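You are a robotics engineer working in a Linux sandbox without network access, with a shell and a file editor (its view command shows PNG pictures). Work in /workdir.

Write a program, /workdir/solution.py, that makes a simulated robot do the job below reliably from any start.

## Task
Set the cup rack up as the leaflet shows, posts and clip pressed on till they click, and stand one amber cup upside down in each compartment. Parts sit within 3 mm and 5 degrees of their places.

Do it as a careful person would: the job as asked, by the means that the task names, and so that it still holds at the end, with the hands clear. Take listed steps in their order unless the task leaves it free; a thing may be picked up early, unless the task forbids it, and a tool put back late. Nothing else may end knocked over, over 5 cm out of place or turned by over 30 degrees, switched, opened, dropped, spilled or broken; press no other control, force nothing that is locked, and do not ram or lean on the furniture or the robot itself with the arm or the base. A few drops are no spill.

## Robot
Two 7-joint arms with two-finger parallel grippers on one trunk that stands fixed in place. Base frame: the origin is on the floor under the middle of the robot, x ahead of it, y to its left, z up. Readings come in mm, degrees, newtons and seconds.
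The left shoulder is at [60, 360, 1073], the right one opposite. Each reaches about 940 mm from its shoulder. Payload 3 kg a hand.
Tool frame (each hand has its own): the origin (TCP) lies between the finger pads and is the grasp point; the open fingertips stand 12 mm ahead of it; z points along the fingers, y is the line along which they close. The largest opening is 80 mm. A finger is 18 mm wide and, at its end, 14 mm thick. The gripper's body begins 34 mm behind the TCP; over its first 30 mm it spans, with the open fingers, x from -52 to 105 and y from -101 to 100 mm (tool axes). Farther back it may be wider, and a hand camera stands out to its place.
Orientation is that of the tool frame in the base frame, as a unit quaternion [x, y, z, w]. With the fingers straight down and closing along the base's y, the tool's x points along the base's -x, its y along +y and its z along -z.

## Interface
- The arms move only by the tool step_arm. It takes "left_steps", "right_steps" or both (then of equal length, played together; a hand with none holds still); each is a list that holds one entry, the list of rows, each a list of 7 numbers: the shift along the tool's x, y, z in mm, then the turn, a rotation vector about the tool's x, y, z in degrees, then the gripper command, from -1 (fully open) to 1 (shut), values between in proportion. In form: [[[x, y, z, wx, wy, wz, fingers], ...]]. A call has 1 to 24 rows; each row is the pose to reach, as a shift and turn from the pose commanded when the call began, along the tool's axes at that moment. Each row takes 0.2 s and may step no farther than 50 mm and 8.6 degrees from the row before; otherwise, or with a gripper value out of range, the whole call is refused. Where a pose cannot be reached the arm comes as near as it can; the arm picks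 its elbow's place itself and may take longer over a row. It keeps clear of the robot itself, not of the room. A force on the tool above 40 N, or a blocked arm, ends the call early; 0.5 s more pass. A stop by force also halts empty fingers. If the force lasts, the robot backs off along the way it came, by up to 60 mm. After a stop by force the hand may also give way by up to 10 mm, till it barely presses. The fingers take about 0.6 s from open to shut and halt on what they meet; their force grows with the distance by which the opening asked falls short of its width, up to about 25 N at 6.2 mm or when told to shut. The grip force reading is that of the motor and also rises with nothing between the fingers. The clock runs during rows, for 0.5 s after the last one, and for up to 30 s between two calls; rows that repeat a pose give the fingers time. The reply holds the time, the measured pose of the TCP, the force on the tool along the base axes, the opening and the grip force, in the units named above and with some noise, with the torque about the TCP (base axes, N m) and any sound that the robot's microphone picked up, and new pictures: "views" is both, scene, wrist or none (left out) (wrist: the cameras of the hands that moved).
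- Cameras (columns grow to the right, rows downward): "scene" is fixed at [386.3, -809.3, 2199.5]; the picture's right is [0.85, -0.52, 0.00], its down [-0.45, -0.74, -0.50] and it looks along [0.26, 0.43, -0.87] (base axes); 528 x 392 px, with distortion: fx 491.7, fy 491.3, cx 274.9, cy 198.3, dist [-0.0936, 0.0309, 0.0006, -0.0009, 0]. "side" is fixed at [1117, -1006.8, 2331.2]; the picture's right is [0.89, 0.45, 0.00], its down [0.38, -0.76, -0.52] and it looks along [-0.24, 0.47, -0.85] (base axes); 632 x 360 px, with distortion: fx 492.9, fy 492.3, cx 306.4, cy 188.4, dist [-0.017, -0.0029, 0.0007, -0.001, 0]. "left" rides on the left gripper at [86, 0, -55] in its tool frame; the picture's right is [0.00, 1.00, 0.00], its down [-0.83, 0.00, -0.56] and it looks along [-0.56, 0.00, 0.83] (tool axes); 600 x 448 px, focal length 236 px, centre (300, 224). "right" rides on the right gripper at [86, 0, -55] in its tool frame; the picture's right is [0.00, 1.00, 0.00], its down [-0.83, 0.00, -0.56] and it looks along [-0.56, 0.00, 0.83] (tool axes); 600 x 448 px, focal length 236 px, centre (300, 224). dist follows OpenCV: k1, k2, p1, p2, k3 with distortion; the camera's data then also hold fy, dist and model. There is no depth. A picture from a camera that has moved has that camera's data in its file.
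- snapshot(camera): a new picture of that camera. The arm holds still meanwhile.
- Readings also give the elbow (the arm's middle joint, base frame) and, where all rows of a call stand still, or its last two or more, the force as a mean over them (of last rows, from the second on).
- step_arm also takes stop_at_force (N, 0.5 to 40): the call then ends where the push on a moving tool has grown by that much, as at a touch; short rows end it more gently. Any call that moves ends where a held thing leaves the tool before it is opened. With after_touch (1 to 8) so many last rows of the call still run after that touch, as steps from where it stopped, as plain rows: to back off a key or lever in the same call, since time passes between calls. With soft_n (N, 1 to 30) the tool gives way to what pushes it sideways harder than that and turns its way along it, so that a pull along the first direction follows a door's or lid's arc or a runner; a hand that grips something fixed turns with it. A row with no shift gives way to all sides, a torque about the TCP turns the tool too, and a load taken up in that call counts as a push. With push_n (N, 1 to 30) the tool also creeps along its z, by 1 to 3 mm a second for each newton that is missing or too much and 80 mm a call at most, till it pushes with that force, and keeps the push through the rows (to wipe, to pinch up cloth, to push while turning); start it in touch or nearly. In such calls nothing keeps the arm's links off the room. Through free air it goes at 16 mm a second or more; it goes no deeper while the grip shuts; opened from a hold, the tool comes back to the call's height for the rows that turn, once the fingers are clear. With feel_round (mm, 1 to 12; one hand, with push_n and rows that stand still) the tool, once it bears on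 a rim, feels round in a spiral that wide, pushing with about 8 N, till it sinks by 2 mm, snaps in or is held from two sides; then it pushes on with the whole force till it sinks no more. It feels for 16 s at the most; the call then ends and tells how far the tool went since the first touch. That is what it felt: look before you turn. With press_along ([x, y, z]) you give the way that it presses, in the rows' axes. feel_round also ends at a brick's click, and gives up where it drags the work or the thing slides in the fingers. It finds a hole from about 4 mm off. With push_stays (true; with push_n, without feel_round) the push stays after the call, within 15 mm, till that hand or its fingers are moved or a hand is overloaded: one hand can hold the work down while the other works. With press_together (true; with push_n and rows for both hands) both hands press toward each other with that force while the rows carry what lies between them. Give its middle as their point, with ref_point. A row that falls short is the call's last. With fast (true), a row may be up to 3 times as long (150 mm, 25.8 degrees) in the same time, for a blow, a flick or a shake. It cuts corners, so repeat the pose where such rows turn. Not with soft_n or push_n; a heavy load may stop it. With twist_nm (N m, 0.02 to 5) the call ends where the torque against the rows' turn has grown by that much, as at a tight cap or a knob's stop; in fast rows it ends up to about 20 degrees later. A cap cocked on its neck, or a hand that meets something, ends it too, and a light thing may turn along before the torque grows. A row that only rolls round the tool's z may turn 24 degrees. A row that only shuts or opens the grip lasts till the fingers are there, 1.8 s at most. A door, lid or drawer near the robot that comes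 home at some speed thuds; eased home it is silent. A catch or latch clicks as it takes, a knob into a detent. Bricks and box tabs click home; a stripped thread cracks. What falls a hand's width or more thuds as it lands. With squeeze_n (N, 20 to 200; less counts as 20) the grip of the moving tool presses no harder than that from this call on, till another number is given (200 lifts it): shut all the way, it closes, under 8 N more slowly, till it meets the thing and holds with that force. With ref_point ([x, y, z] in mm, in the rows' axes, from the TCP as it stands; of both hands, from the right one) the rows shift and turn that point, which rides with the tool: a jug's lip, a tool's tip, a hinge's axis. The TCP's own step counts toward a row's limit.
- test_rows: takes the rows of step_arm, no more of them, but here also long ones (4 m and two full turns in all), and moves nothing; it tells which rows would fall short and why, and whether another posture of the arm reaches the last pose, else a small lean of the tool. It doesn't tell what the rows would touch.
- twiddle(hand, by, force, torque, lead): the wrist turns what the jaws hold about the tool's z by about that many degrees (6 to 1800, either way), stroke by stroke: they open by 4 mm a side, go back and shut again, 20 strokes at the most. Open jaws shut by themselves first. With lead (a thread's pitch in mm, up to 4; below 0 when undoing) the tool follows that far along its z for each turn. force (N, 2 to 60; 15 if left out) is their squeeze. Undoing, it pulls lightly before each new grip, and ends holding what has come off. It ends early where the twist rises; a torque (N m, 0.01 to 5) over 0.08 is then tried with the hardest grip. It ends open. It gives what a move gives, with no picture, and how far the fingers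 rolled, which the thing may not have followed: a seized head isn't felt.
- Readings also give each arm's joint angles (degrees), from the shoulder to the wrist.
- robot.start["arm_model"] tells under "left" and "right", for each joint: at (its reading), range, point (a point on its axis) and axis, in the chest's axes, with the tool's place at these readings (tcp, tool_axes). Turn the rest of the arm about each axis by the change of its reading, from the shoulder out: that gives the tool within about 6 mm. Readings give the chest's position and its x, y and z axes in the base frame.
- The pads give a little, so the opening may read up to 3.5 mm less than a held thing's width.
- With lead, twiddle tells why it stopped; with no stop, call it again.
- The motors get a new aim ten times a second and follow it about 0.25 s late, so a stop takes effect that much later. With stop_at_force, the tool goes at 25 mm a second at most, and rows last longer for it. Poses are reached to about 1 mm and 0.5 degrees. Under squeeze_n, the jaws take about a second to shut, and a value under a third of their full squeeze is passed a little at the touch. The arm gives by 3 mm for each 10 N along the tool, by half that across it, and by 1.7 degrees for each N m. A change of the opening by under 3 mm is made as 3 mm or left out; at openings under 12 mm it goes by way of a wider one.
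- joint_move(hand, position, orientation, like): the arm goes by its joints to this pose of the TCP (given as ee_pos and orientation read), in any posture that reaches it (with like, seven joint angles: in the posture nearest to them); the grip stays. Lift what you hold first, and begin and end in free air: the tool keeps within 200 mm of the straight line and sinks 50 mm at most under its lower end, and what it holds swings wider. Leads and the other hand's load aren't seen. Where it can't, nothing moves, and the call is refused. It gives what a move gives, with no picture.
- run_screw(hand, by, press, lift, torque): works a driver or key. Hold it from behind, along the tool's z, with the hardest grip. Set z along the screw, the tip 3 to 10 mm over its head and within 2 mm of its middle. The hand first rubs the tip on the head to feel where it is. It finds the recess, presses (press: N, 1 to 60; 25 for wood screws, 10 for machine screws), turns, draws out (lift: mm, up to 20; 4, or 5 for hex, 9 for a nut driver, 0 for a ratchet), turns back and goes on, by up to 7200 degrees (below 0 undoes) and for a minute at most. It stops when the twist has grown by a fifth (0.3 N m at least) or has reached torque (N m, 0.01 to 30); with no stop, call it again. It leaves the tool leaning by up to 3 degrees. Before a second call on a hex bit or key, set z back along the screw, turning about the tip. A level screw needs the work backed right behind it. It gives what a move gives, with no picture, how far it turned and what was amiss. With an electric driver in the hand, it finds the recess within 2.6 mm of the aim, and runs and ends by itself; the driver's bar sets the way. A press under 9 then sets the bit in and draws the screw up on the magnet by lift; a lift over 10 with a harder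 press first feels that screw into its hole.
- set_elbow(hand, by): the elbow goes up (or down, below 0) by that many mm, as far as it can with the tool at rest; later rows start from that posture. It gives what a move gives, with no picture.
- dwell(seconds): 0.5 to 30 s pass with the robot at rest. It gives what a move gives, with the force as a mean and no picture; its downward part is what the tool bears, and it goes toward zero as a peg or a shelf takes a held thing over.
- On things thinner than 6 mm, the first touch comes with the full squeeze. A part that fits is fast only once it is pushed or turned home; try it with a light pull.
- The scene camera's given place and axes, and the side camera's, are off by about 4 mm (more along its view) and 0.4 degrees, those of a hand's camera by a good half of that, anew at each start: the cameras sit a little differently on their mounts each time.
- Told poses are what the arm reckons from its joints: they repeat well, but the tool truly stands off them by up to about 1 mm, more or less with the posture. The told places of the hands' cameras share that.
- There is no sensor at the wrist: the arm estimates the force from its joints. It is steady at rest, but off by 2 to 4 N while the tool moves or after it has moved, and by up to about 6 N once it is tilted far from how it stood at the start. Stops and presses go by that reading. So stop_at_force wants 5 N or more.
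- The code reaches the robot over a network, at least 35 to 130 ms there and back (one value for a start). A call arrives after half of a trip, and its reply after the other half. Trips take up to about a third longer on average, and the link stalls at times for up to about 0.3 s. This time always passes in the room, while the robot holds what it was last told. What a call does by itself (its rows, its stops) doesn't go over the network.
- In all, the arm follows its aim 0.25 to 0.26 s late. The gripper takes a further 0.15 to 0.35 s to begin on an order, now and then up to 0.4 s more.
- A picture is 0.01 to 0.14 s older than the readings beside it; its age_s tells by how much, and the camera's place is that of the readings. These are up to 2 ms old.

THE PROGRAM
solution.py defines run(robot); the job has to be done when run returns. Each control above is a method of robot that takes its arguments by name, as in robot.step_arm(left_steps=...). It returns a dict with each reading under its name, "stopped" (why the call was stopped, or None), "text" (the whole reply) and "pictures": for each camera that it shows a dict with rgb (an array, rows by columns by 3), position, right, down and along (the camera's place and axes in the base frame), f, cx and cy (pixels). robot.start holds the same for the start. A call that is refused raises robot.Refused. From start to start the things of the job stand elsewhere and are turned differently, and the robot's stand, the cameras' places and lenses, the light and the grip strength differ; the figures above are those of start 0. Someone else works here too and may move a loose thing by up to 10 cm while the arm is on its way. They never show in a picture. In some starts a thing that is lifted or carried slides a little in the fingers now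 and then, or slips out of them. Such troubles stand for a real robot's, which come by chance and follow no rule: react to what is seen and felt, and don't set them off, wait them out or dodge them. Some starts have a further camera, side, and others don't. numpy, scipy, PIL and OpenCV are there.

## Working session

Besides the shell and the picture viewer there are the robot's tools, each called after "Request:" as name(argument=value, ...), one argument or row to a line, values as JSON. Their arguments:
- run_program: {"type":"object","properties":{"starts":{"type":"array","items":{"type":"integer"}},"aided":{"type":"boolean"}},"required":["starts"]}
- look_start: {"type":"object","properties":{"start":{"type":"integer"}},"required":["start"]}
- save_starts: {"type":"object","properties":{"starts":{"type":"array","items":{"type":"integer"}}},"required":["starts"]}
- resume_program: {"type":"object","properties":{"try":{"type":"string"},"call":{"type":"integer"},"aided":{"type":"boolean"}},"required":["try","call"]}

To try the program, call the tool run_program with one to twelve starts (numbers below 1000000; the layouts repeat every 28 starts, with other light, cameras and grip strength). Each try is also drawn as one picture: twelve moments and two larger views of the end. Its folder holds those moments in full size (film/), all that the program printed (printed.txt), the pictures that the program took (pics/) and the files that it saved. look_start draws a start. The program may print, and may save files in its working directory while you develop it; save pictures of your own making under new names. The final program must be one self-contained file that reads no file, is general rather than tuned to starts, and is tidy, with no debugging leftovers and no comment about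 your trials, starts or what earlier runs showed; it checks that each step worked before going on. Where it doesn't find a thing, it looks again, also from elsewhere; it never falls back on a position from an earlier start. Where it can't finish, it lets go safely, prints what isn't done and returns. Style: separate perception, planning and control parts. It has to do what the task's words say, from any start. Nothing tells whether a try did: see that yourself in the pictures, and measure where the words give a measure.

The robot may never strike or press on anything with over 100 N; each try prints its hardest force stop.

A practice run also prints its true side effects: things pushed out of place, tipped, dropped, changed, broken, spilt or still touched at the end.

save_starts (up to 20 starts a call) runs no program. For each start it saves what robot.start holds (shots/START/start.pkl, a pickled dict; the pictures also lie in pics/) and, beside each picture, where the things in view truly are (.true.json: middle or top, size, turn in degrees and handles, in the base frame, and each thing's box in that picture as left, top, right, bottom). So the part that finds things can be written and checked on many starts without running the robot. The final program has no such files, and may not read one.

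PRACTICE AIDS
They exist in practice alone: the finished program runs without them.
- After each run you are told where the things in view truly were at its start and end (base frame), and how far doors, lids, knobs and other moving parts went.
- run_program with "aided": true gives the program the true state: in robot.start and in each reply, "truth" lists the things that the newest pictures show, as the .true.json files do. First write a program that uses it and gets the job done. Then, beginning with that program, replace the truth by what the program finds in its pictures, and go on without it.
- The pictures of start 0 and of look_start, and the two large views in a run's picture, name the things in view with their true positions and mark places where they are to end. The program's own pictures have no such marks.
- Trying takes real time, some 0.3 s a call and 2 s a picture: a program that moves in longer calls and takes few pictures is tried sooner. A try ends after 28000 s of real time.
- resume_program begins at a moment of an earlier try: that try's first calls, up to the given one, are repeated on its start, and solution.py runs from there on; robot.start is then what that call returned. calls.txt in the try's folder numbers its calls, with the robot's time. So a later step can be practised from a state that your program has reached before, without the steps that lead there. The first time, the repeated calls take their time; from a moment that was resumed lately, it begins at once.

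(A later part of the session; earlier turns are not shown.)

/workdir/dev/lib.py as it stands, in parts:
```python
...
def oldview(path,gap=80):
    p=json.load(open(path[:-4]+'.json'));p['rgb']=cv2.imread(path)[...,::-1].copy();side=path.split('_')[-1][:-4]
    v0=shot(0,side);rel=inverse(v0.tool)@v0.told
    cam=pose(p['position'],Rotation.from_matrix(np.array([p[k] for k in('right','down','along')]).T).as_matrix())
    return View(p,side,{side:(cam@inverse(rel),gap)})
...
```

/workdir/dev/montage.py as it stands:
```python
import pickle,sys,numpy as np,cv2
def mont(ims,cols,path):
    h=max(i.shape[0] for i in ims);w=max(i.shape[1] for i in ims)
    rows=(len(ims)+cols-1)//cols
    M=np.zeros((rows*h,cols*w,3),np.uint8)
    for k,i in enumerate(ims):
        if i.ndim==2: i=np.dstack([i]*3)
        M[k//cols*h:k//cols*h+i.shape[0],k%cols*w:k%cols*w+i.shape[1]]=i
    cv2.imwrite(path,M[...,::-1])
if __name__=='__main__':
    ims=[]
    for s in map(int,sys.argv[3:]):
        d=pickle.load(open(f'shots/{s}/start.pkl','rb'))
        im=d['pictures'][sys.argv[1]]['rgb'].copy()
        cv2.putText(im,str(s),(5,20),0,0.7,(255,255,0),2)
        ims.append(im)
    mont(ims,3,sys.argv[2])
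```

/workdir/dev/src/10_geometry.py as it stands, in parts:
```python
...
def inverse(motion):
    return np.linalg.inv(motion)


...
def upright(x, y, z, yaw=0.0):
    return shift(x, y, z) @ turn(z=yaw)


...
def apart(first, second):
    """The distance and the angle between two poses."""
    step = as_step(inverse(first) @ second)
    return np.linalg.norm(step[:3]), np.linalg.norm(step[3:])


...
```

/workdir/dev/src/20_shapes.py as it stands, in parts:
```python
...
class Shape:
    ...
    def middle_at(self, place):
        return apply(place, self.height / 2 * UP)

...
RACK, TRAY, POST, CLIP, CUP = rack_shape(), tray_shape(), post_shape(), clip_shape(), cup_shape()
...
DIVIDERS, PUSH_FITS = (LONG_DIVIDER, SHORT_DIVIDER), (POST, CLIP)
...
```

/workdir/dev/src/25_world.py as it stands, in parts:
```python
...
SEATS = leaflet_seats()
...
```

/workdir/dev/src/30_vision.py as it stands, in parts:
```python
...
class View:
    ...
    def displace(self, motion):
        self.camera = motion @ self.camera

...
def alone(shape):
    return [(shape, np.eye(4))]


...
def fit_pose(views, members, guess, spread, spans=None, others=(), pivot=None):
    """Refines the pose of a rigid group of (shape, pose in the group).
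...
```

View /workdir/runs/030_start114/film.png

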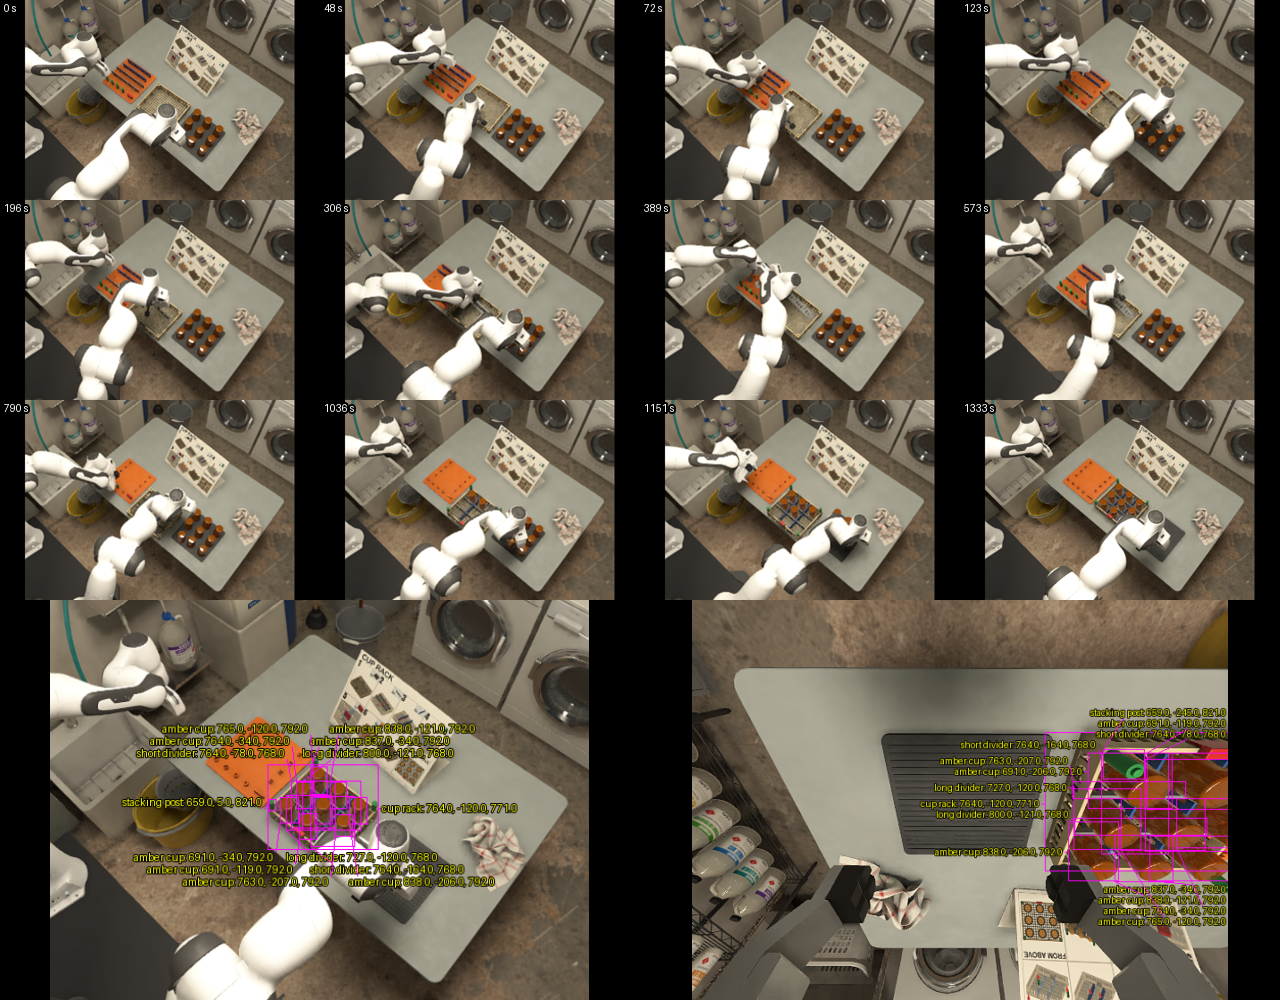

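```bash
cd /workdir/dev; cmp <(cat src/*.py) ../solution.py && echo "solution.py = clean build"; ls ../runs/030_start114/pics | tail -8; ls ../runs/030_start114/pics | wc -l; head -c 1500 ../runs/030_start121/calls.txt; echo; sed -n 1,140p lib.py
```

```text
solution.py = clean build
592_left.json
592_left.png
594_left.json
594_left.png
597_right.json
597_right.png
601_right.json
601_right.png
394
1 2.2 s step_arm
2 2.2 s snapshot
3 4.8 s step_arm
4 4.9 s snapshot
5 10.5 s step_arm
6 10.6 s snapshot
7 13.1 s step_arm
8 13.2 s snapshot
9 15.8 s step_arm
10 15.8 s snapshot
11 18.4 s step_arm
12 18.5 s snapshot
13 23.8 s step_arm
14 23.8 s snapshot
15 26.5 s step_arm
16 26.6 s snapshot
17 39.6 s step_arm
18 39.7 s snapshot
19 43.5 s step_arm
20 45.2 s step_arm
21 49.2 s step_arm
22 50.8 s step_arm
23 52.6 s step_arm
24 52.6 s snapshot
25 56.9 s step_arm
26 56.9 s snapshot
27 60.6 s step_arm
28 62.1 s step_arm
29 64.3 s step_arm
30 65.7 s step_arm
31 67.4 s step_arm
32 67.5 s snapshot
33 73.4 s step_arm
34 74.6 s step_arm
35 74.6 s snapshot
36 78.3 s step_arm
37 79.8 s step_arm
38 81.6 s step_arm
39 86.0 s step_arm
40 88.3 s step_arm
41 88.4 s snapshot
42 88.5 s snapshot
43 95.7 s step_arm
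44 97.2 s step_arm
45 99.0 s step_arm
46 99.1 s snapshot
47 99.1 s snapshot
48 102.1 s step_arm
49 104.5 s step_arm
50 104.5 s snapshot
51 108.2 s step_arm
52 109.7 s step_arm
53 111.5 s step_arm
54 116.1 s step_arm
55 118.8 s step_arm
56 118.9 s snapshot
57 118.9 s snapshot
58 126.0 s step_arm
59 127.6 s step_arm
60 129.3 s step_arm
61 129.4 s snapshot
62 129.5 s snapshot
63 134.6 s step_arm
64 137.3 s step_arm
65 137.4 s snapshot
66 141.0 s step_arm
67 142.5 s step_arm
68 144.3 s step_arm
69 149.5 s step_arm
70 152.7 s step_arm
71 152.8 s snapshot
72 152.9 s snapshot
73 159.1 s step_arm
74 160.4 s step_arm
75 162.2 s step_arm
76 162.3 s snapshot
77 162.4 s snapshot
78 168.5 s step_arm

import glob,sys,pickle,json,time
for f in sorted(glob.glob('/workdir/dev/src/*.py')): exec(compile(open(f).read(),f,'exec'))
from montage import mont
def shot(s,side):
    d=pickle.load(open(f'/workdir/shots/{s}/start.pkl','rb'))
    hands={h:(pose(d[h+'_ee_pos'],Rotation.from_quat(d[h+'_orientation']).as_matrix()),d[h+'_finger_gap']) for h in('left','right')}
    return View(d['pictures'][side],side,hands)
def truth(s): return json.load(open(f'/workdir/shots/{s}/pics/000_scene.true.json'))['things']
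def draw(view,items,sc=2,crop=None,others=(),label=None):
    im=cv2.resize(view.raw,None,fx=sc,fy=sc,interpolation=cv2.INTER_CUBIC)
    cols=[(0,255,255),(255,0,255),(255,255,0),(0,255,0)]
    for k,(sh,pl) in enumerate(items):
        eye=apply(inverse(pl),view.eye);o=sh.outline(eye);o=o[~hidden_by(sh.solids,eye,o[:,:3],-0.25-0.012*sh.width)]
        P=apply(pl,o[:,:3])
        if sh.name!='pads': P=P[view.sees(P,others)]
        for u in (view.project(P)+.5)*sc-.5: cv2.circle(im,(int(u[0]*16),int(u[1]*16)),12,cols[k%4],-1,cv2.LINE_AA,4)
    if crop is not None:
        c=view.project(np.array(crop[0],float))*sc;w,h=crop[1:]
        im=cv2.getRectSubPix(im,(w,h),(float(round(c[0])),float(round(c[1]))))
    im=im[::-1,::-1].copy()
    if label: cv2.putText(im,str(label),(3,14),0,0.5,(255,255,0),1)
    return im
np.set_printoptions(precision=2,suppress=True,linewidth=170)
def oldview(path,gap=80):
    p=json.load(open(path[:-4]+'.json'));p['rgb']=cv2.imread(path)[...,::-1].copy();side=path.split('_')[-1][:-4]
    v0=shot(0,side);rel=inverse(v0.tool)@v0.told
    cam=pose(p['position'],Rotation.from_matrix(np.array([p[k] for k in('right','down','along')]).T).as_matrix())
    return View(p,side,{side:(cam@inverse(rel),gap)})
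def resid(sg,x,reach=3):
    rise,pk,sl=sg.profiles(x,reach)
    bend = np.minimum(rise[:, :-2] - 2 * rise[:, 1:-1] + rise[:, 2:], -1e-6)
    fr = np.clip(0.5 * (rise[:, :-2] - rise[:, 2:]) / bend, -0.5, 0.5)
    found = (np.arange(1, rise.shape[1] - 1) + fr) * .5 - reach
    w=pk[:,1:-1]*np.exp(-.5*(found/1.5)**2);b=w.argmax(1);r=np.arange(len(b))
    return found[r,b],w[r,b]
SH={s.name:s for s in (RACK,TRAY,POST,CLIP,CUP,*DIVIDERS)}
def rdir(run): return glob.glob(f'/workdir/runs/{run:03d}_*')[0] if isinstance(run,int) else f'/workdir/runs/{run[0]:03d}_start{run[1]}'
def rv(run,n):
    d=pickle.load(open(f'{rdir(run)}/views/{n:03d}.pkl','rb'))
    T=d['told'];p=dict(rgb=cv2.imdecode(d['raw'],1),position=T[:3,3],right=T[:3,0],down=T[:3,1],along=T[:3,2],f=d['f'],cx=300,cy=224)
    v=View(p,d['side'],d['hands'],d['mount'],d['gains']);v.things=[(SH[a],b) for a,b in d['things']];v.n=n;v.d=d;return v
def orth(v,O,A,B,ar,br,s,grid=10,label=None):
    a=np.arange(ar[0],ar[1],1/s);b=np.arange(br[1],br[0],-1/s)
    X=np.array(O)+a[None,:,None]*np.array(A)+b[:,None,None]*np.array(B)
    uv=v.project(X).astype(np.float32)
    im=cv2.remap(v.raw,uv[...,0],uv[...,1],cv2.INTER_CUBIC);ov=im.copy()
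    if grid:
        for g in range(int(np.ceil(ar[0]/grid))*grid,int(ar[1]),grid):
            x=int(round((g-ar[0])*s));cv2.line(ov,(x,0),(x,9999),(0,255,255),1);cv2.putText(im,str(g),(x+1,10),0,0.35,(255,0,255),1)
        for g in range(int(np.ceil(br[0]/grid))*grid,int(br[1]),grid):
            y=int(round((br[1]-g)*s));cv2.line(ov,(0,y),(9999,y),(0,255,255),1);cv2.putText(im,str(g),(1,y-1),0,0.35,(255,0,255),1)
        im=cv2.addWeighted(im,0.8,ov,0.2,0)
    if label is not None: cv2.putText(im,str(label),(3,im.shape[0]-4),0,0.45,(255,255,0),1)
    return im
def facing(v,O,ar,br,s,grid=10):
    d=unit((np.array(O)-v.eye)*[1,1,0]);return orth(v,O,np.cross(d,UP),UP,ar,br,s,grid,getattr(v,'n',''))
def anchored(v,ref,members=None):
    """move the view's camera so that the rack it sees lies at ref"""
    r0=v.things[0][1];mem=members or alone(RACK)
    P,f=fit_pose([v],mem,r0,(4,4,3,.5,.5,2),(4,4,0,0,0,1.5),v.things[1:])
    M=ref@inverse(P);v.camera=M@v.camera;v.hands={k:(M@t,g) for k,(t,g) in v.hands.items()};v.tool=M@v.tool
    v.things=[(s,ref@inverse(r0)@p) for s,p in v.things];v.sup=f.support;return v
def parfit(views,make,x0,place,sig,its=8,skip=None,tols=(2.5,2,1.5,1.2,1,.8,.7,.6)):
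    """make(x)->Shape ; place(x,view)->pose"""
    x=np.array(x0,float);sig=np.array(sig,float)
    for it,tol in zip(range(its),tols):
        J=[];R=[];W=[]
        for v in views:
            sh=make(x);pl=place(x,v);eye=apply(inverse(pl),v.eye);o=sh.outline(eye)
            ok=~hidden_by(sh.solids,eye,o[:,:3],-0.25-0.012*sh.width)
            ok&=v.sees(apply(pl,o[:,:3]),[(s,p) for s,p in v.things if np.linalg.norm(p[:3,3]-pl[:3,3])>12 or s.name!=sh.name])
            px=v.project(apply(pl,o[:,:3]));al=unit(v.project(apply(pl,o[:,:3]+.1*o[:,3:6]))-px);ac=al[:,::-1]*[-1,1]
            j=np.zeros((len(o),len(x)))
            for k in range(len(x)):
                x2=x.copy();x2[k]+=1e-3;p2=place(x2,v);o2=make(x2).outline(apply(inverse(p2),v.eye))
                if len(o2)==len(o): j[:,k]=((v.project(apply(p2,o2[:,:3]))-px)*ac).sum(1)/1e-3
            offs=np.arange(-7,7.01,.25);sp=px[:,None]+offs[:,None]*ac[:,None]
            c=sum(sample(v.rgb,sp+t*al[:,None]) for t in(-1,0,1))/3
            rise=np.linalg.norm(c[:,4:]-c[:,:-4],axis=2);of=offs[2:-2]
            st=rise**2/(rise**2+(5+.06*c[:,2:-2].mean(2))**2)*(rise>=maximum_filter1d(rise,11,axis=1))
            w=st*np.exp(-.5*(of/tol)**2);b=w.argmax(1);r=np.arange(len(b))
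            J.append(j[ok]);R.append(of[b][ok]);W.append(w[r,b][ok])
        J=np.vstack(J);R=np.concatenate(R);W=np.concatenate(W)
        N=(J.T*W)@J+np.diag(sig**-2.);x=x+np.linalg.solve(N,(J.T*W)@R-(x-x0)/sig**2)
    return x,W.mean(),len(W),np.sqrt(np.diag(np.linalg.inv(N)))
def fixline(a,b,n):
    a,b=np.array(a,float),np.array(b,float);s=(np.arange(n)[:,None]+.5)/n
    return np.c_[a+s*(b-a),np.tile([*unit(b-a),0,0,0],(n,1))]
def show(run,ns,cols=2,sc=1,overlay=True,path='/tmp/a.png'):
    ims=[]
    for n in ns:
        v=rv(*n) if isinstance(n,tuple) else rv(run,n);ims.append(draw(v,v.things if overlay else [],sc,label=n))
    mont(ims,cols,path)
import re
def logof(run): return open(f'{rdir(run)}/log.txt').read()
class Hand:
    def __init__(s,side,pose): s.side,s.pose=side,pose
def world_of(v):
    W=World(level=v.d['level']);C={None:None,**{h:Hand(h,v.hands[h][0]) for h in v.hands}}
    for (sh,P),(c,seat) in zip(v.things,v.d['tags']):
        t=Thing(sh,P)
        if sh in(RACK,TRAY): setattr(W,sh.name,t);C[sh.name]=t
        else: t.put(P,C[c],next((x for x in SEATS if x.name==seat),None));W.parts.append(t)
    return W
def held_pairs(runs,word):
    for run in runs:
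        for blk in logof(run).split('\n== ')[1:]:
            name=blk.split('\n')[0];m=re.search(r'#(\d+) look . insert/both',blk)
            if name.endswith(word) and m:
                vs=[rv(run,int(m[1])+k) for k in(0,1)];W=world_of(vs[0])
                if track_together(W,*vs,W.rack): yield (run[1],int(m[1]),name),W,vs,[p for p in W.parts if isinstance(p.carrier,Hand)][0]
```

```bash
cd /workdir/dev; cat > m30.py <<'EOF'
"""Distance of each listed part from its place, from the true end positions printed for run 030."""
import numpy as np
E={
114:((764,-120,-90),[(800,-121),(727,-120)],[(764,-164),(764,-78)],[(691,-34),(691,-119),(691,-206),(837,-34),(838,-206),(763,-207),(838,-121),(764,-34),(765,-120)],[(659,-245),(659,5)]),
115:((795,-121,-89),[(759,-122),(832,-121)],[(796,-165),(795,-78)],[(722,-35),(722,-121),(722,-208),(868,-33),(870,-207),(797,-208),(869,-119),(795,-35),(796,-122)],[(692,-247),(689,3)]),
116:((780,-125,-90),[(744,-125),(817,-125)],[(781,-168),(780,-82)],[(707,-39),(708,-126),(708,-213),(853,-38),(855,-211),(782,-212),(854,-124),(780,-39),(781,-125)],[(677,-251),(674,-1)]),
117:((772,-123,-91),[(808,-124),(736,-123)],[(771,-167),(772,-80)],[(698,-209),(700,-121),(701,-35),(845,-125),(843,-211),(770,-210),(848,-37),(774,-36),(772,-123)],[(665,-246),(670,4)]),
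118:((774,-123,-90),[(810,-123),(737,-123)],[(773,-167),(774,-80)],[(700,-36),(701,-123),(701,-210),(848,-37),(847,-210),(774,-210),(847,-124),(775,-37),(773,-123)],[(668,-248),(669,2)]),
119:((769,-125,-90),[(733,-125),(806,-125)],[(769,-168),(770,-82)],[(697,-38),(698,-124),(695,-211),(843,-39),(770,-39),(769,-211),(843,-126),(843,-212),(770,-125)],[(663,-249),(666,1)]),
120:((801,-123,-90),[(837,-123),(764,-123)],[(801,-166),(801,-80)],[(726,-36),(728,-122),(729,-209),(874,-36),(874,-209),(801,-209),(873,-123),(802,-36),(801,-123)],[(696,-248),(696,2)]),
121:((812,-125,-90),[(848,-125),(776,-125)],[(811,-168),(812,-82)],[(739,-39),(740,-126),(738,-212),(886,-39),(885,-212),(812,-212),(884,-126),(813,-38),(811,-126)],[(707,-250),(707,0)]),
122:((791,-123,-90),[(827,-123),(755,-123)],[(790,-166),(791,-80)],[(719,-36),(718,-123),(717,-209),(865,-36),(864,-210),(790,-210),(863,-123),(792,-36),(791,-123)],[(685,-247),(686,2)]),
123:((793,-124,-90),[(829,-124),(757,-124)],[(793,-167),(793,-81)],[(720,-37),(721,-124),(720,-209),(867,-37),(866,-210),(791,-210),(866,-124),(793,-37),(793,-124)],[(687,-248),(688,2)]),
124:((759,-123,-89),[(723,-124),(796,-123)],[(760,-167),(759,-80)],[(684,-38),(687,-124),(687,-210),(832,-35),(834,-209),(761,-210),(833,-123),(758,-36),(760,-123)],[(656,-249),(653,1)]),
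125:((788,-123,-90),[(824,-123),(751,-124)],[(787,-167),(787,-80)],[(714,-37),(714,-124),(715,-210),(861,-36),(861,-209),(787,-210),(861,-124),(786,-37),(788,-123)],[(683,-249),(682,1)])}
cx,cy=218/3,86
P=[[(s*cx/2,0) for s in(-1,1)],[(0,s*cy/2) for s in(-1,1)],[(i*(cx+.4),j*(cy+.4)) for i in(-1,0,1) for j in(-1,0,1)],[(i*105,j*125) for i in(-1,1) for j in(-1,1)]]
Z=lambda l:np.array([complex(*p) for p in l])
for s,(r,*parts) in E.items():
    o,q=complex(*r[:2]),np.exp(1j*np.radians(r[2]+90))
    pairs=[[(z,Z(p)[np.argmin(abs(Z(p)*q+o-z))]) for z in Z(k)] for k,p in zip(parts,P)]
    plain=[max(abs(m*q+o-z) for z,m in k) for k in pairs]
    a,b=np.array(pairs[0]+pairs[1]+pairs[3]+[(o,0)]).T
    q=np.vdot(b-b.mean(),a-a.mean());q/=abs(q);o=a.mean()-q*b.mean()
    print(s,'as printed (long, short, cup, post):',np.round(plain,1),' rack pose unrounded by its fixed parts:',np.round([max(abs(m*q+o-z) for z,m in k) for k in pairs],1))
EOF
python3 m30.py
python3 - <<'EOF'
import glob,cv2,numpy as np
for k,rng in enumerate((range(114,120),range(120,126))):
    ims=[]
    for s in rng:
        fs=sorted(glob.glob(f'/workdir/runs/030_start{s}/pics/*_left.png'))
        im=cv2.imread(fs[-1])[::-1,::-1].copy();cv2.putText(im,str(s),(4,22),0,0.8,(0,255,255),2);ims.append(im)
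    cv2.imwrite(f'/tmp/end{k}.png',np.vstack([np.hstack(ims[:3]),np.hstack(ims[3:])]))
EOF
grep -v -E "^[0-9]+ [0-9.]+ s (step_arm|snapshot)$" ../runs/030_start121/calls.txt | head
```

```text
114 as printed (long, short, cup, post): [1.1 1.  1.4 0. ]  rack pose unrounded by its fixed parts: [0.7 0.6 1.7 0.5]
115 as printed (long, short, cup, post): [0.9 1.  1.8 1.4]  rack pose unrounded by its fixed parts: [0.4 0.7 1.6 0.4]
116 as printed (long, short, cup, post): [0.7 1.  2.1 2.2]  rack pose unrounded by its fixed parts: [0.5 0.1 0.9 0.2]
117 as printed (long, short, cup, post): [0.7 1.  1.7 0.8]  rack pose unrounded by its fixed parts: [0.5 0.9 1.9 0.5]
118 as printed (long, short, cup, post): [0.7 1.4 1.1 1. ]  rack pose unrounded by its fixed parts: [0.4 0.9 1.1 0.2]
119 as printed (long, short, cup, post): [0.7 1.  2.3 2.2]  rack pose unrounded by its fixed parts: [0.5 0.1 1.7 0.2]
120 as printed (long, short, cup, post): [0.7 0.  2.  0. ]  rack pose unrounded by its fixed parts: [0.5 0.1 1.9 0.1]
121 as printed (long, short, cup, post): [0.3 1.  1.5 0. ]  rack pose unrounded by its fixed parts: [0.5 0.8 1.6 0.3]
122 as printed (long, short, cup, post): [0.3 1.  1.2 1.4]  rack pose unrounded by its fixed parts: [0.6 0.5 1.2 0.6]
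123 as printed (long, short, cup, post): [0.3 0.  2.  1.4]  rack pose unrounded by its fixed parts: [0.6 0.4 1.4 0.6]
124 as printed (long, short, cup, post): [0.9 1.  1.6 1.4]  rack pose unrounded by its fixed parts: [0.4 0.7 1.5 0.4]
125 as printed (long, short, cup, post): [1.2 1.4 2.  1.4]  rack pose unrounded by its fixed parts: [0.4 0.9 1.1 0.2]
```

View /tmp/end0.png

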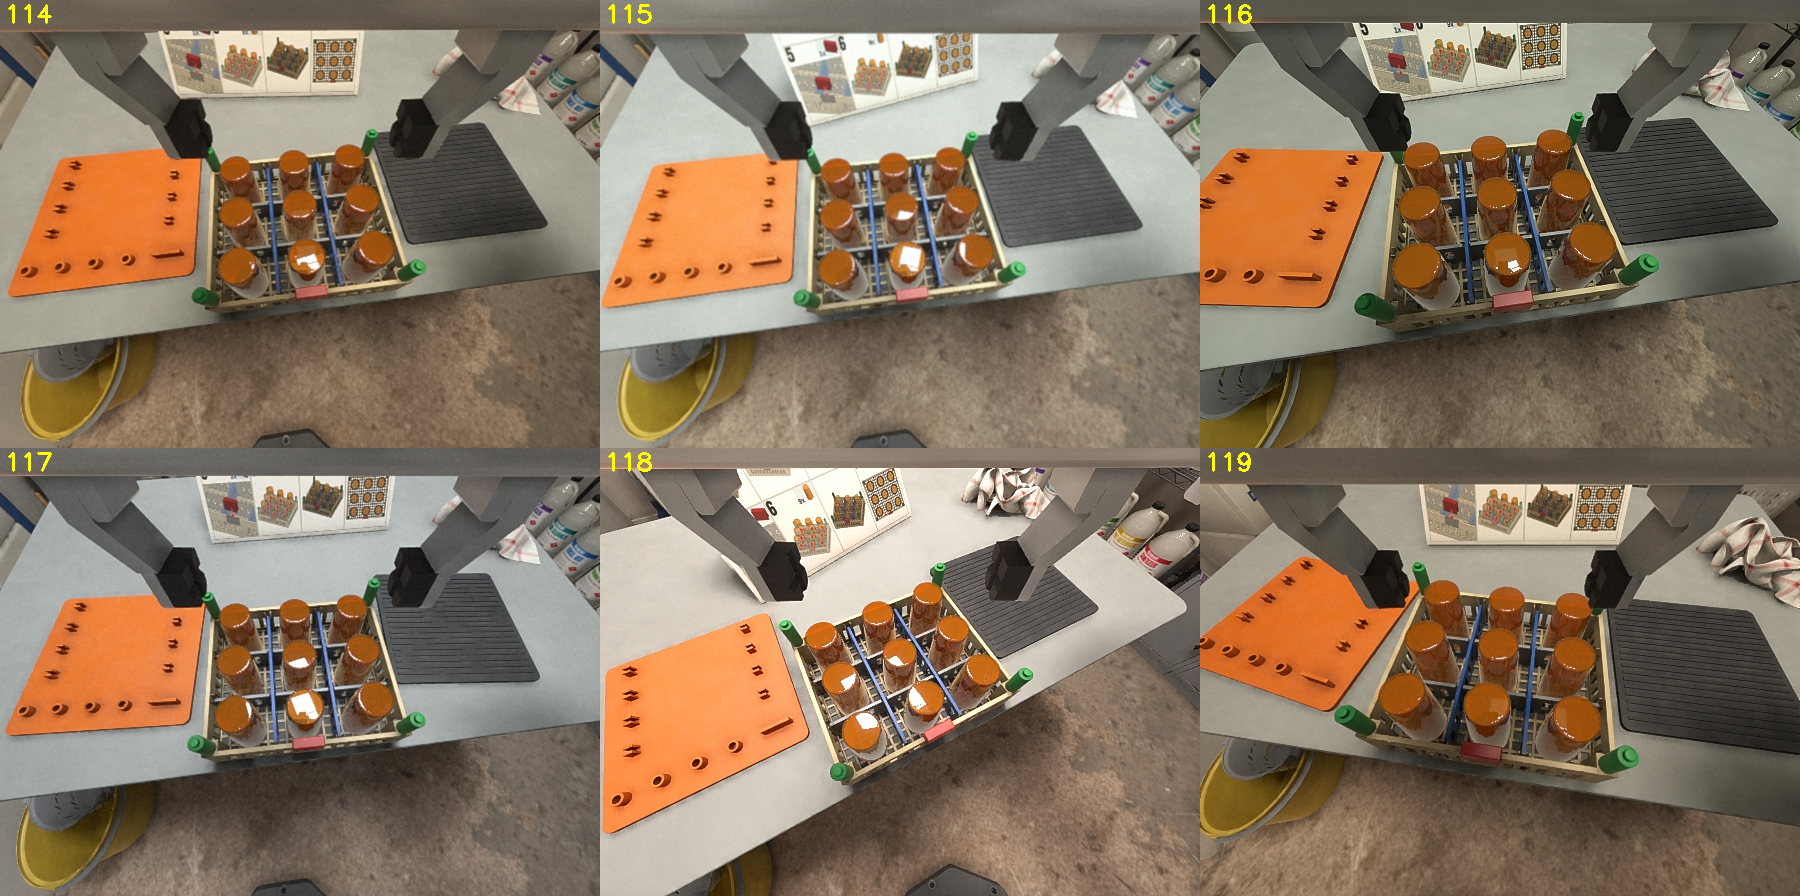

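View /tmp/end1.png

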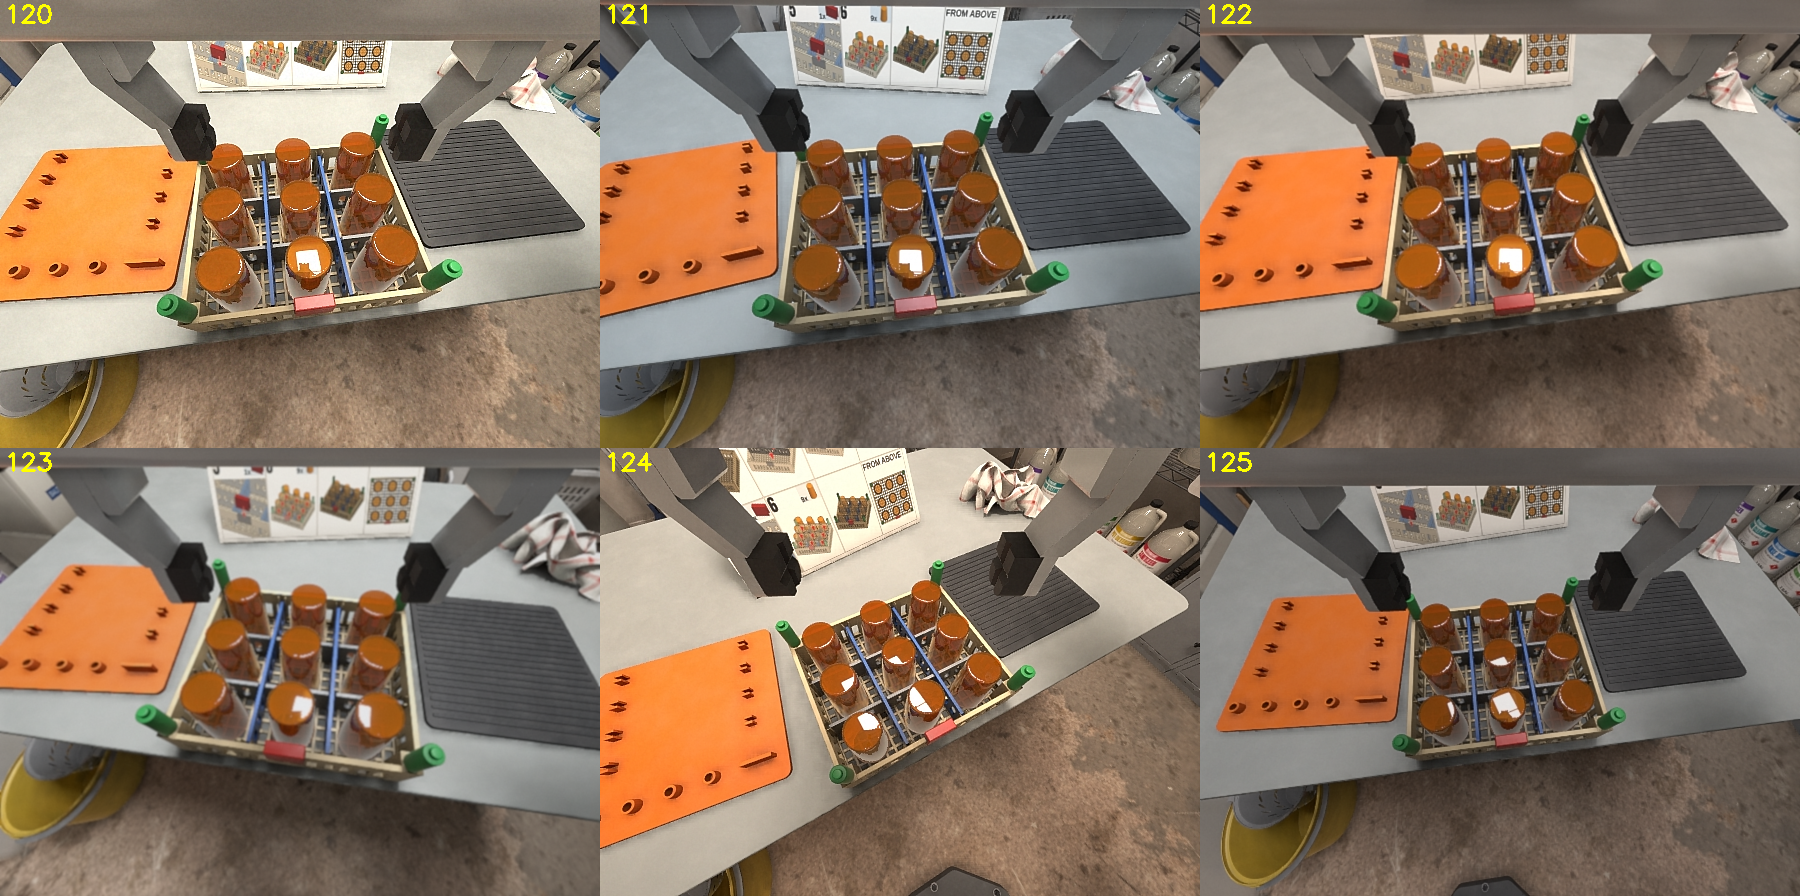

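```bash
cd /workdir/dev; cat > m30b.py <<'EOF'
from lib import *
run=int(sys.argv[1])
for d in sorted(glob.glob(f'/workdir/runs/{run:03d}_*'),key=lambda d:int(d.split('start')[1])):
    fs=sorted(glob.glob(d+'/pics/*_left.png')+glob.glob(d+'/pics/*_right.png'),key=lambda f:int(f.split('/')[-1].split('_')[0]))
    k=max(i for i,f in enumerate(fs) if f.endswith('left.png'))
    ref=upright(695,-122,740.5);members=alone(RACK)+[(s.shape,s.place) for s in SEATS if s.shape in DIVIDERS];vs=[]
    for f in fs[max(k-3,len(fs)-7):-2]:
        v=oldview(f)
        P,fit=fit_pose([v],members,ref,(4,4,3,.5,.5,2),(8,8,0,0,0,2),[(s.shape,ref@s.place) for s in SEATS if s.shape not in DIVIDERS])
        if fit.support>.25: v.displace(ref@inverse(P));vs.append(v)
    out=[]
    for s in SEATS:
        if s.shape in PUSH_FITS:
            G=ref@s.place;oth=[(RACK,ref)]+[(t.shape,ref@t.place) for t in SEATS if t is not s]
            P,fit=fit_pose(vs,alone(s.shape),G,(3,3,3,2,2,2 if s.shape is CLIP else .01),(5,6,5,0,0,0),oth)
            e=s.shape.middle_at(P)-s.shape.middle_at(G)
            out.append(f"{''.join(w[0] for w in s.name.split())} {np.linalg.norm(e):.1f}mm {apart(P,G)[1]:.1f}° ({fit.support:.2f})")
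    print(d.split('start')[1],len(vs),'views |',' | '.join(out))
EOF
OMP_NUM_THREADS=1 python3 m30b.py 30
```

```text
114 4 views | frp 0.9mm 0.3° (0.34) | flp 0.5mm 0.6° (0.64) | nlp 0.6mm 0.7° (0.48) | nrp 2.4mm 0.7° (0.41) | c 0.5mm 0.5° (0.28)
115 4 views | frp 0.4mm 0.2° (0.41) | flp 0.4mm 1.1° (0.64) | nlp 0.7mm 0.2° (0.42) | nrp 0.4mm 0.4° (0.43) | c 0.1mm 0.9° (0.31)
116 4 views | frp 1.1mm 0.6° (0.40) | flp 0.8mm 0.3° (0.74) | nlp 0.6mm 0.2° (0.58) | nrp 0.4mm 0.4° (0.57) | c 0.4mm 0.5° (0.27)
117 4 views | frp 0.5mm 0.6° (0.42) | flp 0.5mm 0.1° (0.66) | nlp 0.8mm 0.7° (0.48) | nrp 2.8mm 0.3° (0.39) | c 0.3mm 1.7° (0.36)
118 4 views | frp 0.5mm 0.4° (0.38) | flp 0.6mm 0.1° (0.67) | nlp 0.6mm 0.5° (0.53) | nrp 0.3mm 0.6° (0.49) | c 0.2mm 1.1° (0.43)
119 4 views | frp 0.4mm 0.4° (0.42) | flp 0.6mm 0.4° (0.70) | nlp 0.6mm 0.3° (0.56) | nrp 0.5mm 1.2° (0.54) | c 0.7mm 1.1° (0.36)
120 4 views | frp 0.4mm 0.3° (0.48) | flp 0.3mm 0.7° (0.75) | nlp 0.7mm 0.1° (0.63) | nrp 0.4mm 0.6° (0.55) | c 0.4mm 0.9° (0.33)
121 4 views | frp 0.4mm 0.9° (0.46) | flp 0.7mm 1.0° (0.72) | nlp 0.4mm 0.1° (0.54) | nrp 0.7mm 0.1° (0.51) | c 0.6mm 0.8° (0.34)
122 4 views | frp 0.5mm 0.8° (0.36) | flp 0.6mm 0.6° (0.66) | nlp 0.6mm 0.7° (0.52) | nrp 0.8mm 0.7° (0.44) | c 0.5mm 1.0° (0.29)
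123 4 views | frp 0.7mm 0.4° (0.23) | flp 0.4mm 0.3° (0.55) | nlp 0.9mm 0.6° (0.46) | nrp 0.5mm 0.2° (0.43) | c 0.1mm 0.7° (0.33)
124 4 views | frp 0.1mm 0.5° (0.40) | flp 0.6mm 0.6° (0.69) | nlp 0.9mm 0.2° (0.54) | nrp 0.2mm 0.6° (0.52) | c 0.8mm 0.6° (0.37)
125 4 views | frp 0.3mm 0.1° (0.43) | flp 0.6mm 1.2° (0.71) | nlp 0.7mm 0.4° (0.49) | nrp 0.6mm 0.9° (0.50) | c 0.1mm 0.8° (0.38)
```

```bash
cd /workdir/dev; cat src/60_planning.py
```

```text
# ======================================================================================
# Planning: reach, free room and routes
# ======================================================================================

SHOULDERS = {"left": np.array([60.0, 360.0, 1073.0]), "right": np.array([60.0, -360.0, 1073.0])}
OTHER = {"left": "right", "right": "left"}
OUTWARD = {"left": 1, "right": -1}
ARM_LENGTH, WRIST_TO_TCP, WRIST_OFFSET = 719.0, 207.0, 88.0
MIDDLE_ROLL, MOST_ROLL, MOST_LEAN = {"left": -45, "right": 45}, 153, 58
CAMERA_PLACE, CAMERA_LEAN = np.array([86.0, 0.0, -55.0]), 34.0
WIDE_OPEN = 80.0
HAND_SPHERES = np.array([(0, y, -10, 30) for y in (-40, 0, 40)] + [(0, y, -72, 45) for y in (-70, -25, 25, 70)]
                        + [(90, 0, -65, 35)] + [(0, 0, z, 58) for z in (-125, -175, -225)], float)


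def pointing(yaw, lean=0.0):
    """The tool looking along `yaw` with its fingers down, leant forward about their closing line."""
    return turn(z=yaw) @ turn(y=180 - lean)


def lean_of(tool):
    return 180 - tilt_of(tool)


def looking_at(target, yaw, elevation, distance):
    """The tool pose whose camera looks down at the target by `elevation`, along `yaw`."""
    tool = pointing(yaw, 90 - elevation - CAMERA_LEAN)
    eye = apply(pose(target) @ turn(z=yaw) @ turn(y=elevation), (-distance, 0, 0))
    return pose(eye) @ tool @ pose(-CAMERA_PLACE)


def parked(side):
    return shift(640, 430 * OUTWARD[side], 1000) @ pointing(0)


def bearing(side, point):
    away = point - SHOULDERS[side]
    return np.degrees(np.arctan2(away[1], away[0]))


def shoulder_from_wrist(side, tool):
    return apply(inverse(tool), SHOULDERS[side]) + WRIST_TO_TCP * UP


def roll_of(side, tool):
    """How far the last joint has turned the hand's camera away from the shoulder."""
    x, y, _ = shoulder_from_wrist(side, tool)
    return (np.degrees(np.arctan2(y, x)) - MIDDLE_ROLL[side] + 180) % 360 - 180 + MIDDLE_ROLL[side]


def spare_roll(side, tool):
    """How far the last joint is from its ends; the more the hand leans, the more that depends on the elbow."""
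    return MOST_ROLL - 0.7 * lean_of(tool) - abs(roll_of(side, tool) - MIDDLE_ROLL[side])


def spare_reach(side, tool):
    """By how much the arm is short of being stretched at a tool pose; negative where it cannot get there."""
    if lean_of(tool) > MOST_LEAN or spare_roll(side, tool) < 0:
        return -np.inf
    x, y, z = shoulder_from_wrist(side, tool)
    return ARM_LENGTH - np.hypot(np.hypot(x, y) - WRIST_OFFSET, z)


def arm_spheres(side, tool):
    """Spheres (x, y, z, radius) that cover the hand, the wrist and the forearm."""
    shoulder = SHOULDERS[side]
    wrist = apply(tool, (*WRIST_OFFSET * unit(shoulder_from_wrist(side, tool)[:2]), -WRIST_TO_TCP))
    bend = np.sqrt(max(ARM_LENGTH ** 2 - np.sum((wrist - shoulder) ** 2), 0))
    forearm = np.linspace(wrist, (wrist + shoulder + bend * UP) / 2, 6)
    return np.vstack([np.c_[apply(tool, HAND_SPHERES[:, :3]), HAND_SPHERES[:, 3]], np.c_[forearm, np.full(6, 85)]])


def arms_clear(side, tools, other_tool, margin=42.0):
    """Whether an arm keeps clear of the other one at all these tool poses."""
    own, other = np.vstack([arm_spheres(side, tool) for tool in tools]), arm_spheres(OTHER[side], other_tool)
    return bool(np.min(cdist(own[:, :3], other[:, :3]) - own[:, 3:] - other[:, 3]) > margin)


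@lru_cache(maxsize=64)
def hand_corners(gap):
    """The points of a hand that can be its lowest."""
    ys = (-gap / 2 - 14, -gap / 2, gap / 2, gap / 2 + 14)
    return np.vstack([lattice((-6, 6), ys, [12]), lattice((-9, 9), ys, [9]),
                      lattice((-15, 15), np.linspace(-101, 101, 9), [-36]),
                      lattice((-53, 72, 112), (-20, 20), (-44, -84)), circle(70, -250, 8)[:, :3]])


def backed_off(tool, distance):
    """The tool drawn back as steeply as it can go without a finger brushing what lies between them."""
    closing = tool[:3, 1]
    return pose(distance * unit(UP - closing[2] * closing)) @ tool


def free_room(tool, gap, obstacles, level):
    """The room, up to 10 mm, that the obstacle points and the table leave a hand that comes from above."""
    lowest = apply(tool, hand_corners(gap))[:, 2].min()
    near = obstacles[(obstacles[:, 2] > lowest - 10) & (np.abs(obstacles[:, :2] - tool[:2, 3]).max(axis=1) < 150)]
    room = min(lowest - level, 10.0)
    for distance in (0, 12, 30):
        if len(near) and room > 0:
            room = min(room, clearance(hand_solids(gap), apply(inverse(backed_off(tool, distance)), near)))
    return room


def stations(start, route, spacing=25.0):
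    """Closely spaced poses along a route."""
    tools = []
    for first, second in zip([start, *route], route):
        distance, angle = apart(first, second)
        count = 1 + int(max(distance, 2 * angle) / spacing)
        tools += [between(first, second, (k + 1) / count) for k in range(count)]
    return tools


def plan_route(side, start, goal, moving, obstacles, level):
    """Waypoints up, across and down to the goal that keep the moving points (tool frame) above all obstacles."""
    way = [start, goal]
    rolls = [roll_of(side, tool) for tool in way]
    if abs(rolls[1] - rolls[0]) > 120:
        middle = between(start, goal, 0.5)[:3, 3]
        way.insert(1, pose(middle) @ pointing(bearing(side, middle) + np.mean(rolls)))
    height, tree = -np.inf, cKDTree(obstacles[:, :2])
    for tool in [start, *stations(start, way[1:])]:
        points = apply(tool, moving)
        tops = [obstacles[below, 2].max(initial=level + MAT_HEIGHT)
                for below in tree.query_ball_point(points[:, :2], 28)]
        height = max(height, tool[2, 3] + np.max(tops - points[:, 2]) + 15)
    raised = [shift(z=max(0, height - tool[2, 3])) @ tool for tool in way]
    route = [*raised, goal]
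    return [tool for before, tool in zip([start, *route], route) if max(apart(before, tool)) > 1e-3] or [goal]


# ======================================================================================
# Planning: grasps, pushes and viewpoints
# ======================================================================================

@dataclass
class Grasp:
    """A tool pose in a thing's frame, the thing's width there, and what speaks against it.

    The fingers come `slack` wider than the thing, and turned by `skew`, by which they turn it as they shut.
    """
    tool: np.ndarray
    width: float
    cost: float = 0.0
    slack: float = 15.0
    skew: tuple = (0, 0, 0)

    @property
    def opening(self):
        return min(self.width + self.slack, WIDE_OPEN)


@dataclass
class Transfer:
    """How a hand takes a thing and brings it to a goal, with the tool's poses there."""
    side: str
    thing: Thing
    grasp: Grasp
    take: np.ndarray
    leave: np.ndarray
    cost: float


@lru_cache
def grasps(shape):
    """The grasps from above on a standing thing, the best first."""
    if shape is RACK:
        found = [Grasp(shift(RACK_WALL / 2 - RACK_HALF[0], offset, RACK_HEIGHT - 4 + up) @ pointing(yaw, lean),
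                       RACK_WALL, 0.1 * abs(offset) + 0.3 * abs(lean) + up)
                 for offset, yaw, lean, up in product((0, 70, -70), (90, -90), (0, 15, -15, -30), (0, 9))]
    elif shape in DIVIDERS:
        found = [Grasp(shift(0, offset, shape.height - 4) @ pointing(-90, lean), shape.width,
                       0.15 * abs(offset) + 0.3 * abs(lean))
                 for offset, lean in product((0, 20, -20, 40, -40), range(-30, 19, 6))]
    elif shape is CLIP:
        found = [Grasp(shift(z=shape.height - 3) @ pointing(-90, lean), shape.width, 0.3 * abs(lean))
                 for lean in range(-30, 21, 10)]
    else:
        z, leans = (POST_SHOULDER - 8, range(0, 41, 8)) if shape is POST else (CUP_HEIGHT - 13, range(-30, 26, 5))
        found = [Grasp(shift(z=z) @ pointing(0, lean) @ shift(z=-3), shape.width, 0.3 * abs(lean)) for lean in leans]
    return sorted(found, key=lambda grasp: grasp.cost)


@lru_cache
def spins(shape):
    """The turns about its own z that leave a shape as it is."""
    step = 15 if shape.rounds else 360 if shape in (RACK, TRAY) else 180
    return [turn(z=angle) for angle in range(0, 360, step)]


def strain_of(side, tool, roll=0.0, margin=1.0):
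    """How awkward a tool pose is for an arm that would like a certain roll; infinite if it cannot get there."""
    spare = spare_reach(side, tool)
    if spare < 8 * margin:
        return np.inf
    return 0.4 * max(0, 30 - spare) + 0.01 * abs(roll_of(side, tool) - roll) + 0.1 * max(0, 18 - spare_roll(side, tool))


def easiest(side, tools, roll, gap, obstacles, level, margin=1.0):
    """The least strain among tool poses, and the pose that has it; infinite if the hand gets to none."""
    best = (np.inf, None)
    for strain, k in sorted((strain_of(side, tool, roll, margin), k) for k, tool in enumerate(tools)):
        if strain < best[0]:
            room = free_room(tools[k], gap, obstacles, level)
            if room > 1.5 * margin and strain + max(0, 7 - room) < best[0]:
                best = (strain + max(0, 7 - room), tools[k])
    return best


def plan_transfer(world, things, goal, choice):
    """The easiest way to bring one of some like things to the goal with one of a choice of grasps, or None."""
    best = None
    for thing in things:
        ends = [(place, obstacle_points(world.others(thing, *world.load(thing))
                                        + placed_at(place, world.members(thing)))) for place in (goal, thing.pose)]
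        for grasp, side in product(choice, sorted(SHOULDERS.keys() - world.busy_sides())):
            cost, tools = grasp.cost, []
            for place, obstacles in ends:
                if cost < (best.cost - 0.5 if best else np.inf):
                    options = [place @ spin @ grasp.tool for spin in spins(thing.shape)]
                    roll = roll_of(side, tools[0]) if tools else 0.0
                    strain, tool = easiest(side, options, roll, grasp.opening, obstacles, world.level)
                    cost, tools = cost + strain, [tool, *tools]
            if cost < (best.cost - 0.5 if best else np.inf):
                best = Transfer(side, thing, grasp, *tools, cost)
    return best


def plan_delivery(world, side, part, own, goal, margin=0.3):
    """The tool pose that brings a part, held at the pose `own` in the tool frame, to the goal; or None."""
    tools = [goal @ spin @ inverse(own) for spin in spins(part.shape)]
    return easiest(side, tools, 0.0, part.shape.width + 10, obstacle_points(world.others(part)), world.level, margin)[1]


def plan_press(world, part):
    """The side and the tool pose that set the shut fingertips on top of a part, or None."""
    obstacles, top = obstacle_points(world.others(part)), part.pose @ shift(z=part.shape.height)
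    for lean, side in product((0, 8, 16, 24), SHOULDERS):
        tools = [top @ pointing(yaw, lean) @ shift(z=-12) for yaw in range(0, 360, 30)]
        tool = easiest(side, tools, 0.0, 0.0, obstacles, world.level)[1]
        if tool is not None:
            return side, tool
    return None


def plan_drag(world, carrier, goal):
    """How to slide the rack by its front wall, or the tray by a divider or else a post that stands in it."""
    def handles(shapes):
        return [Grasp(part.own @ spin @ grasp.tool, grasp.width,
                      grasp.cost + 0.05 * part.own[0, 3] + abs(part.own[1, 3]))
                for part in world.load(carrier) if part.shape in shapes
                for grasp in grasps(part.shape) for spin in spins(part.shape)]

    clipped = any(part.shape is CLIP for part in world.load(carrier))
    bare_wall = [grasp for grasp in grasps(RACK) if not clipped or abs(grasp.tool[1, 3]) > 2 * CLIP_HALF]
    choices = [bare_wall] if carrier.shape is RACK else [handles(DIVIDERS), handles([POST])]
    return next(filter(None, (plan_transfer(world, [carrier], goal, choice) for choice in choices)), None)


def plan_push(world, carrier, target):
    """The side and the tool poses (before, at and after the touch) to push a carrier with two fingers, or None."""
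    way = apply(inverse(carrier.pose), target)
    axis = int(abs(way[1]) > abs(way[0]))
    half, lean, height = (RACK_HALF, 30, 48) if carrier.shape is RACK else (TRAY_HALF, 0, 2.5)
    touch = upright(*carrier.pose[:2, 3], world.level, yaw_of(carrier.pose) + 90 * axis + 180 * (way[axis] < 0))
    touch = touch @ shift(-half[axis] - 8, 0, height)
    tools = [touch @ shift(x) @ pointing(0, lean) @ shift(z=-12) for x in (-10, 0, abs(way[axis]))]
    room = free_room(tools[0], WIDE_OPEN, obstacle_points(world.others()), world.level)
    spares = {side: min(spare_reach(side, tool) for tool in tools) for side in SHOULDERS}
    side = max(spares, key=spares.get)
    return (side, *tools) if spares[side] > 8 and room > 1.5 else None


def viewpoints(side, target, level, swings, elevations, distances):
    """Tool poses within reach and well above the table from which a hand's camera sees the target."""
    for swing, elevation, distance in product(swings, elevations, distances):
        tool = looking_at(target, bearing(side, target) + swing, elevation, distance)
        if (25 < spare_reach(side, tool) < 400 and apply(tool, hand_corners(WIDE_OPEN))[:, 2].min() > level + 135
                and arms_clear(side, [tool], parked(OTHER[side]))):
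            yield tool


def plan_overviews(side, target, level, swings):
    """For each swing to the side, the steepest view of the target that the hand can get."""
    firsts = [next(viewpoints(side, target, level, [swing], range(65, 24, -5), (320, 380)), None) for swing in swings]
    return [tool for tool in firsts if tool is not None]


def plan_close_views(side, target, level, swings):
    """A steep and a flat view of the target, from as near as the hand gets."""
    firsts = [next(viewpoints(side, target, level, (1.4 * swing, swing), range(top, 24, -5), range(220, 401, 45)), None)
              for swing, top in zip(swings, (65, 45))]
    return [tool for tool in firsts if tool is not None]


def plan_watch(world, side, present, holder, gap, shape, place):
    """Where one hand watches best a part that the other holds, across that hand's own line of sight."""
    points = apply(place, shape.skin[::3])
    middle = points.mean(axis=0)
    across = unit(np.cross(UP, middle - apply(holder, CAMERA_PLACE)))

    def worth(tool):
        eye = apply(tool, CAMERA_PLACE)
        hidden = hidden_by(hand_solids(gap), *(apply(inverse(holder), p) for p in (eye, points)), 2.0)
        return (1 - hidden.mean()) * (0.3 + abs(unit(middle - eye) @ across)) / np.linalg.norm(middle - eye)

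    def effort(tool):
        return 0.85 if tool is present else 1 + apart(present, tool)[0] / 2000

    options = [*viewpoints(side, middle - 30 * UP, world.level, range(-60, 61, 15), (27, 35, 43), (300, 360, 420, 480))]
    if unit(apply(turn(y=CAMERA_LEAN), apply(inverse(present), middle) - CAMERA_PLACE))[2] > 0.93:
        options.append(present)
    for tool in sorted(options, key=lambda tool: -worth(tool) / effort(tool)):
        if arms_clear(side, stations(present, [tool], 50), holder) and arms_clear(side, [tool], holder, 50):
            return tool
    return present
```

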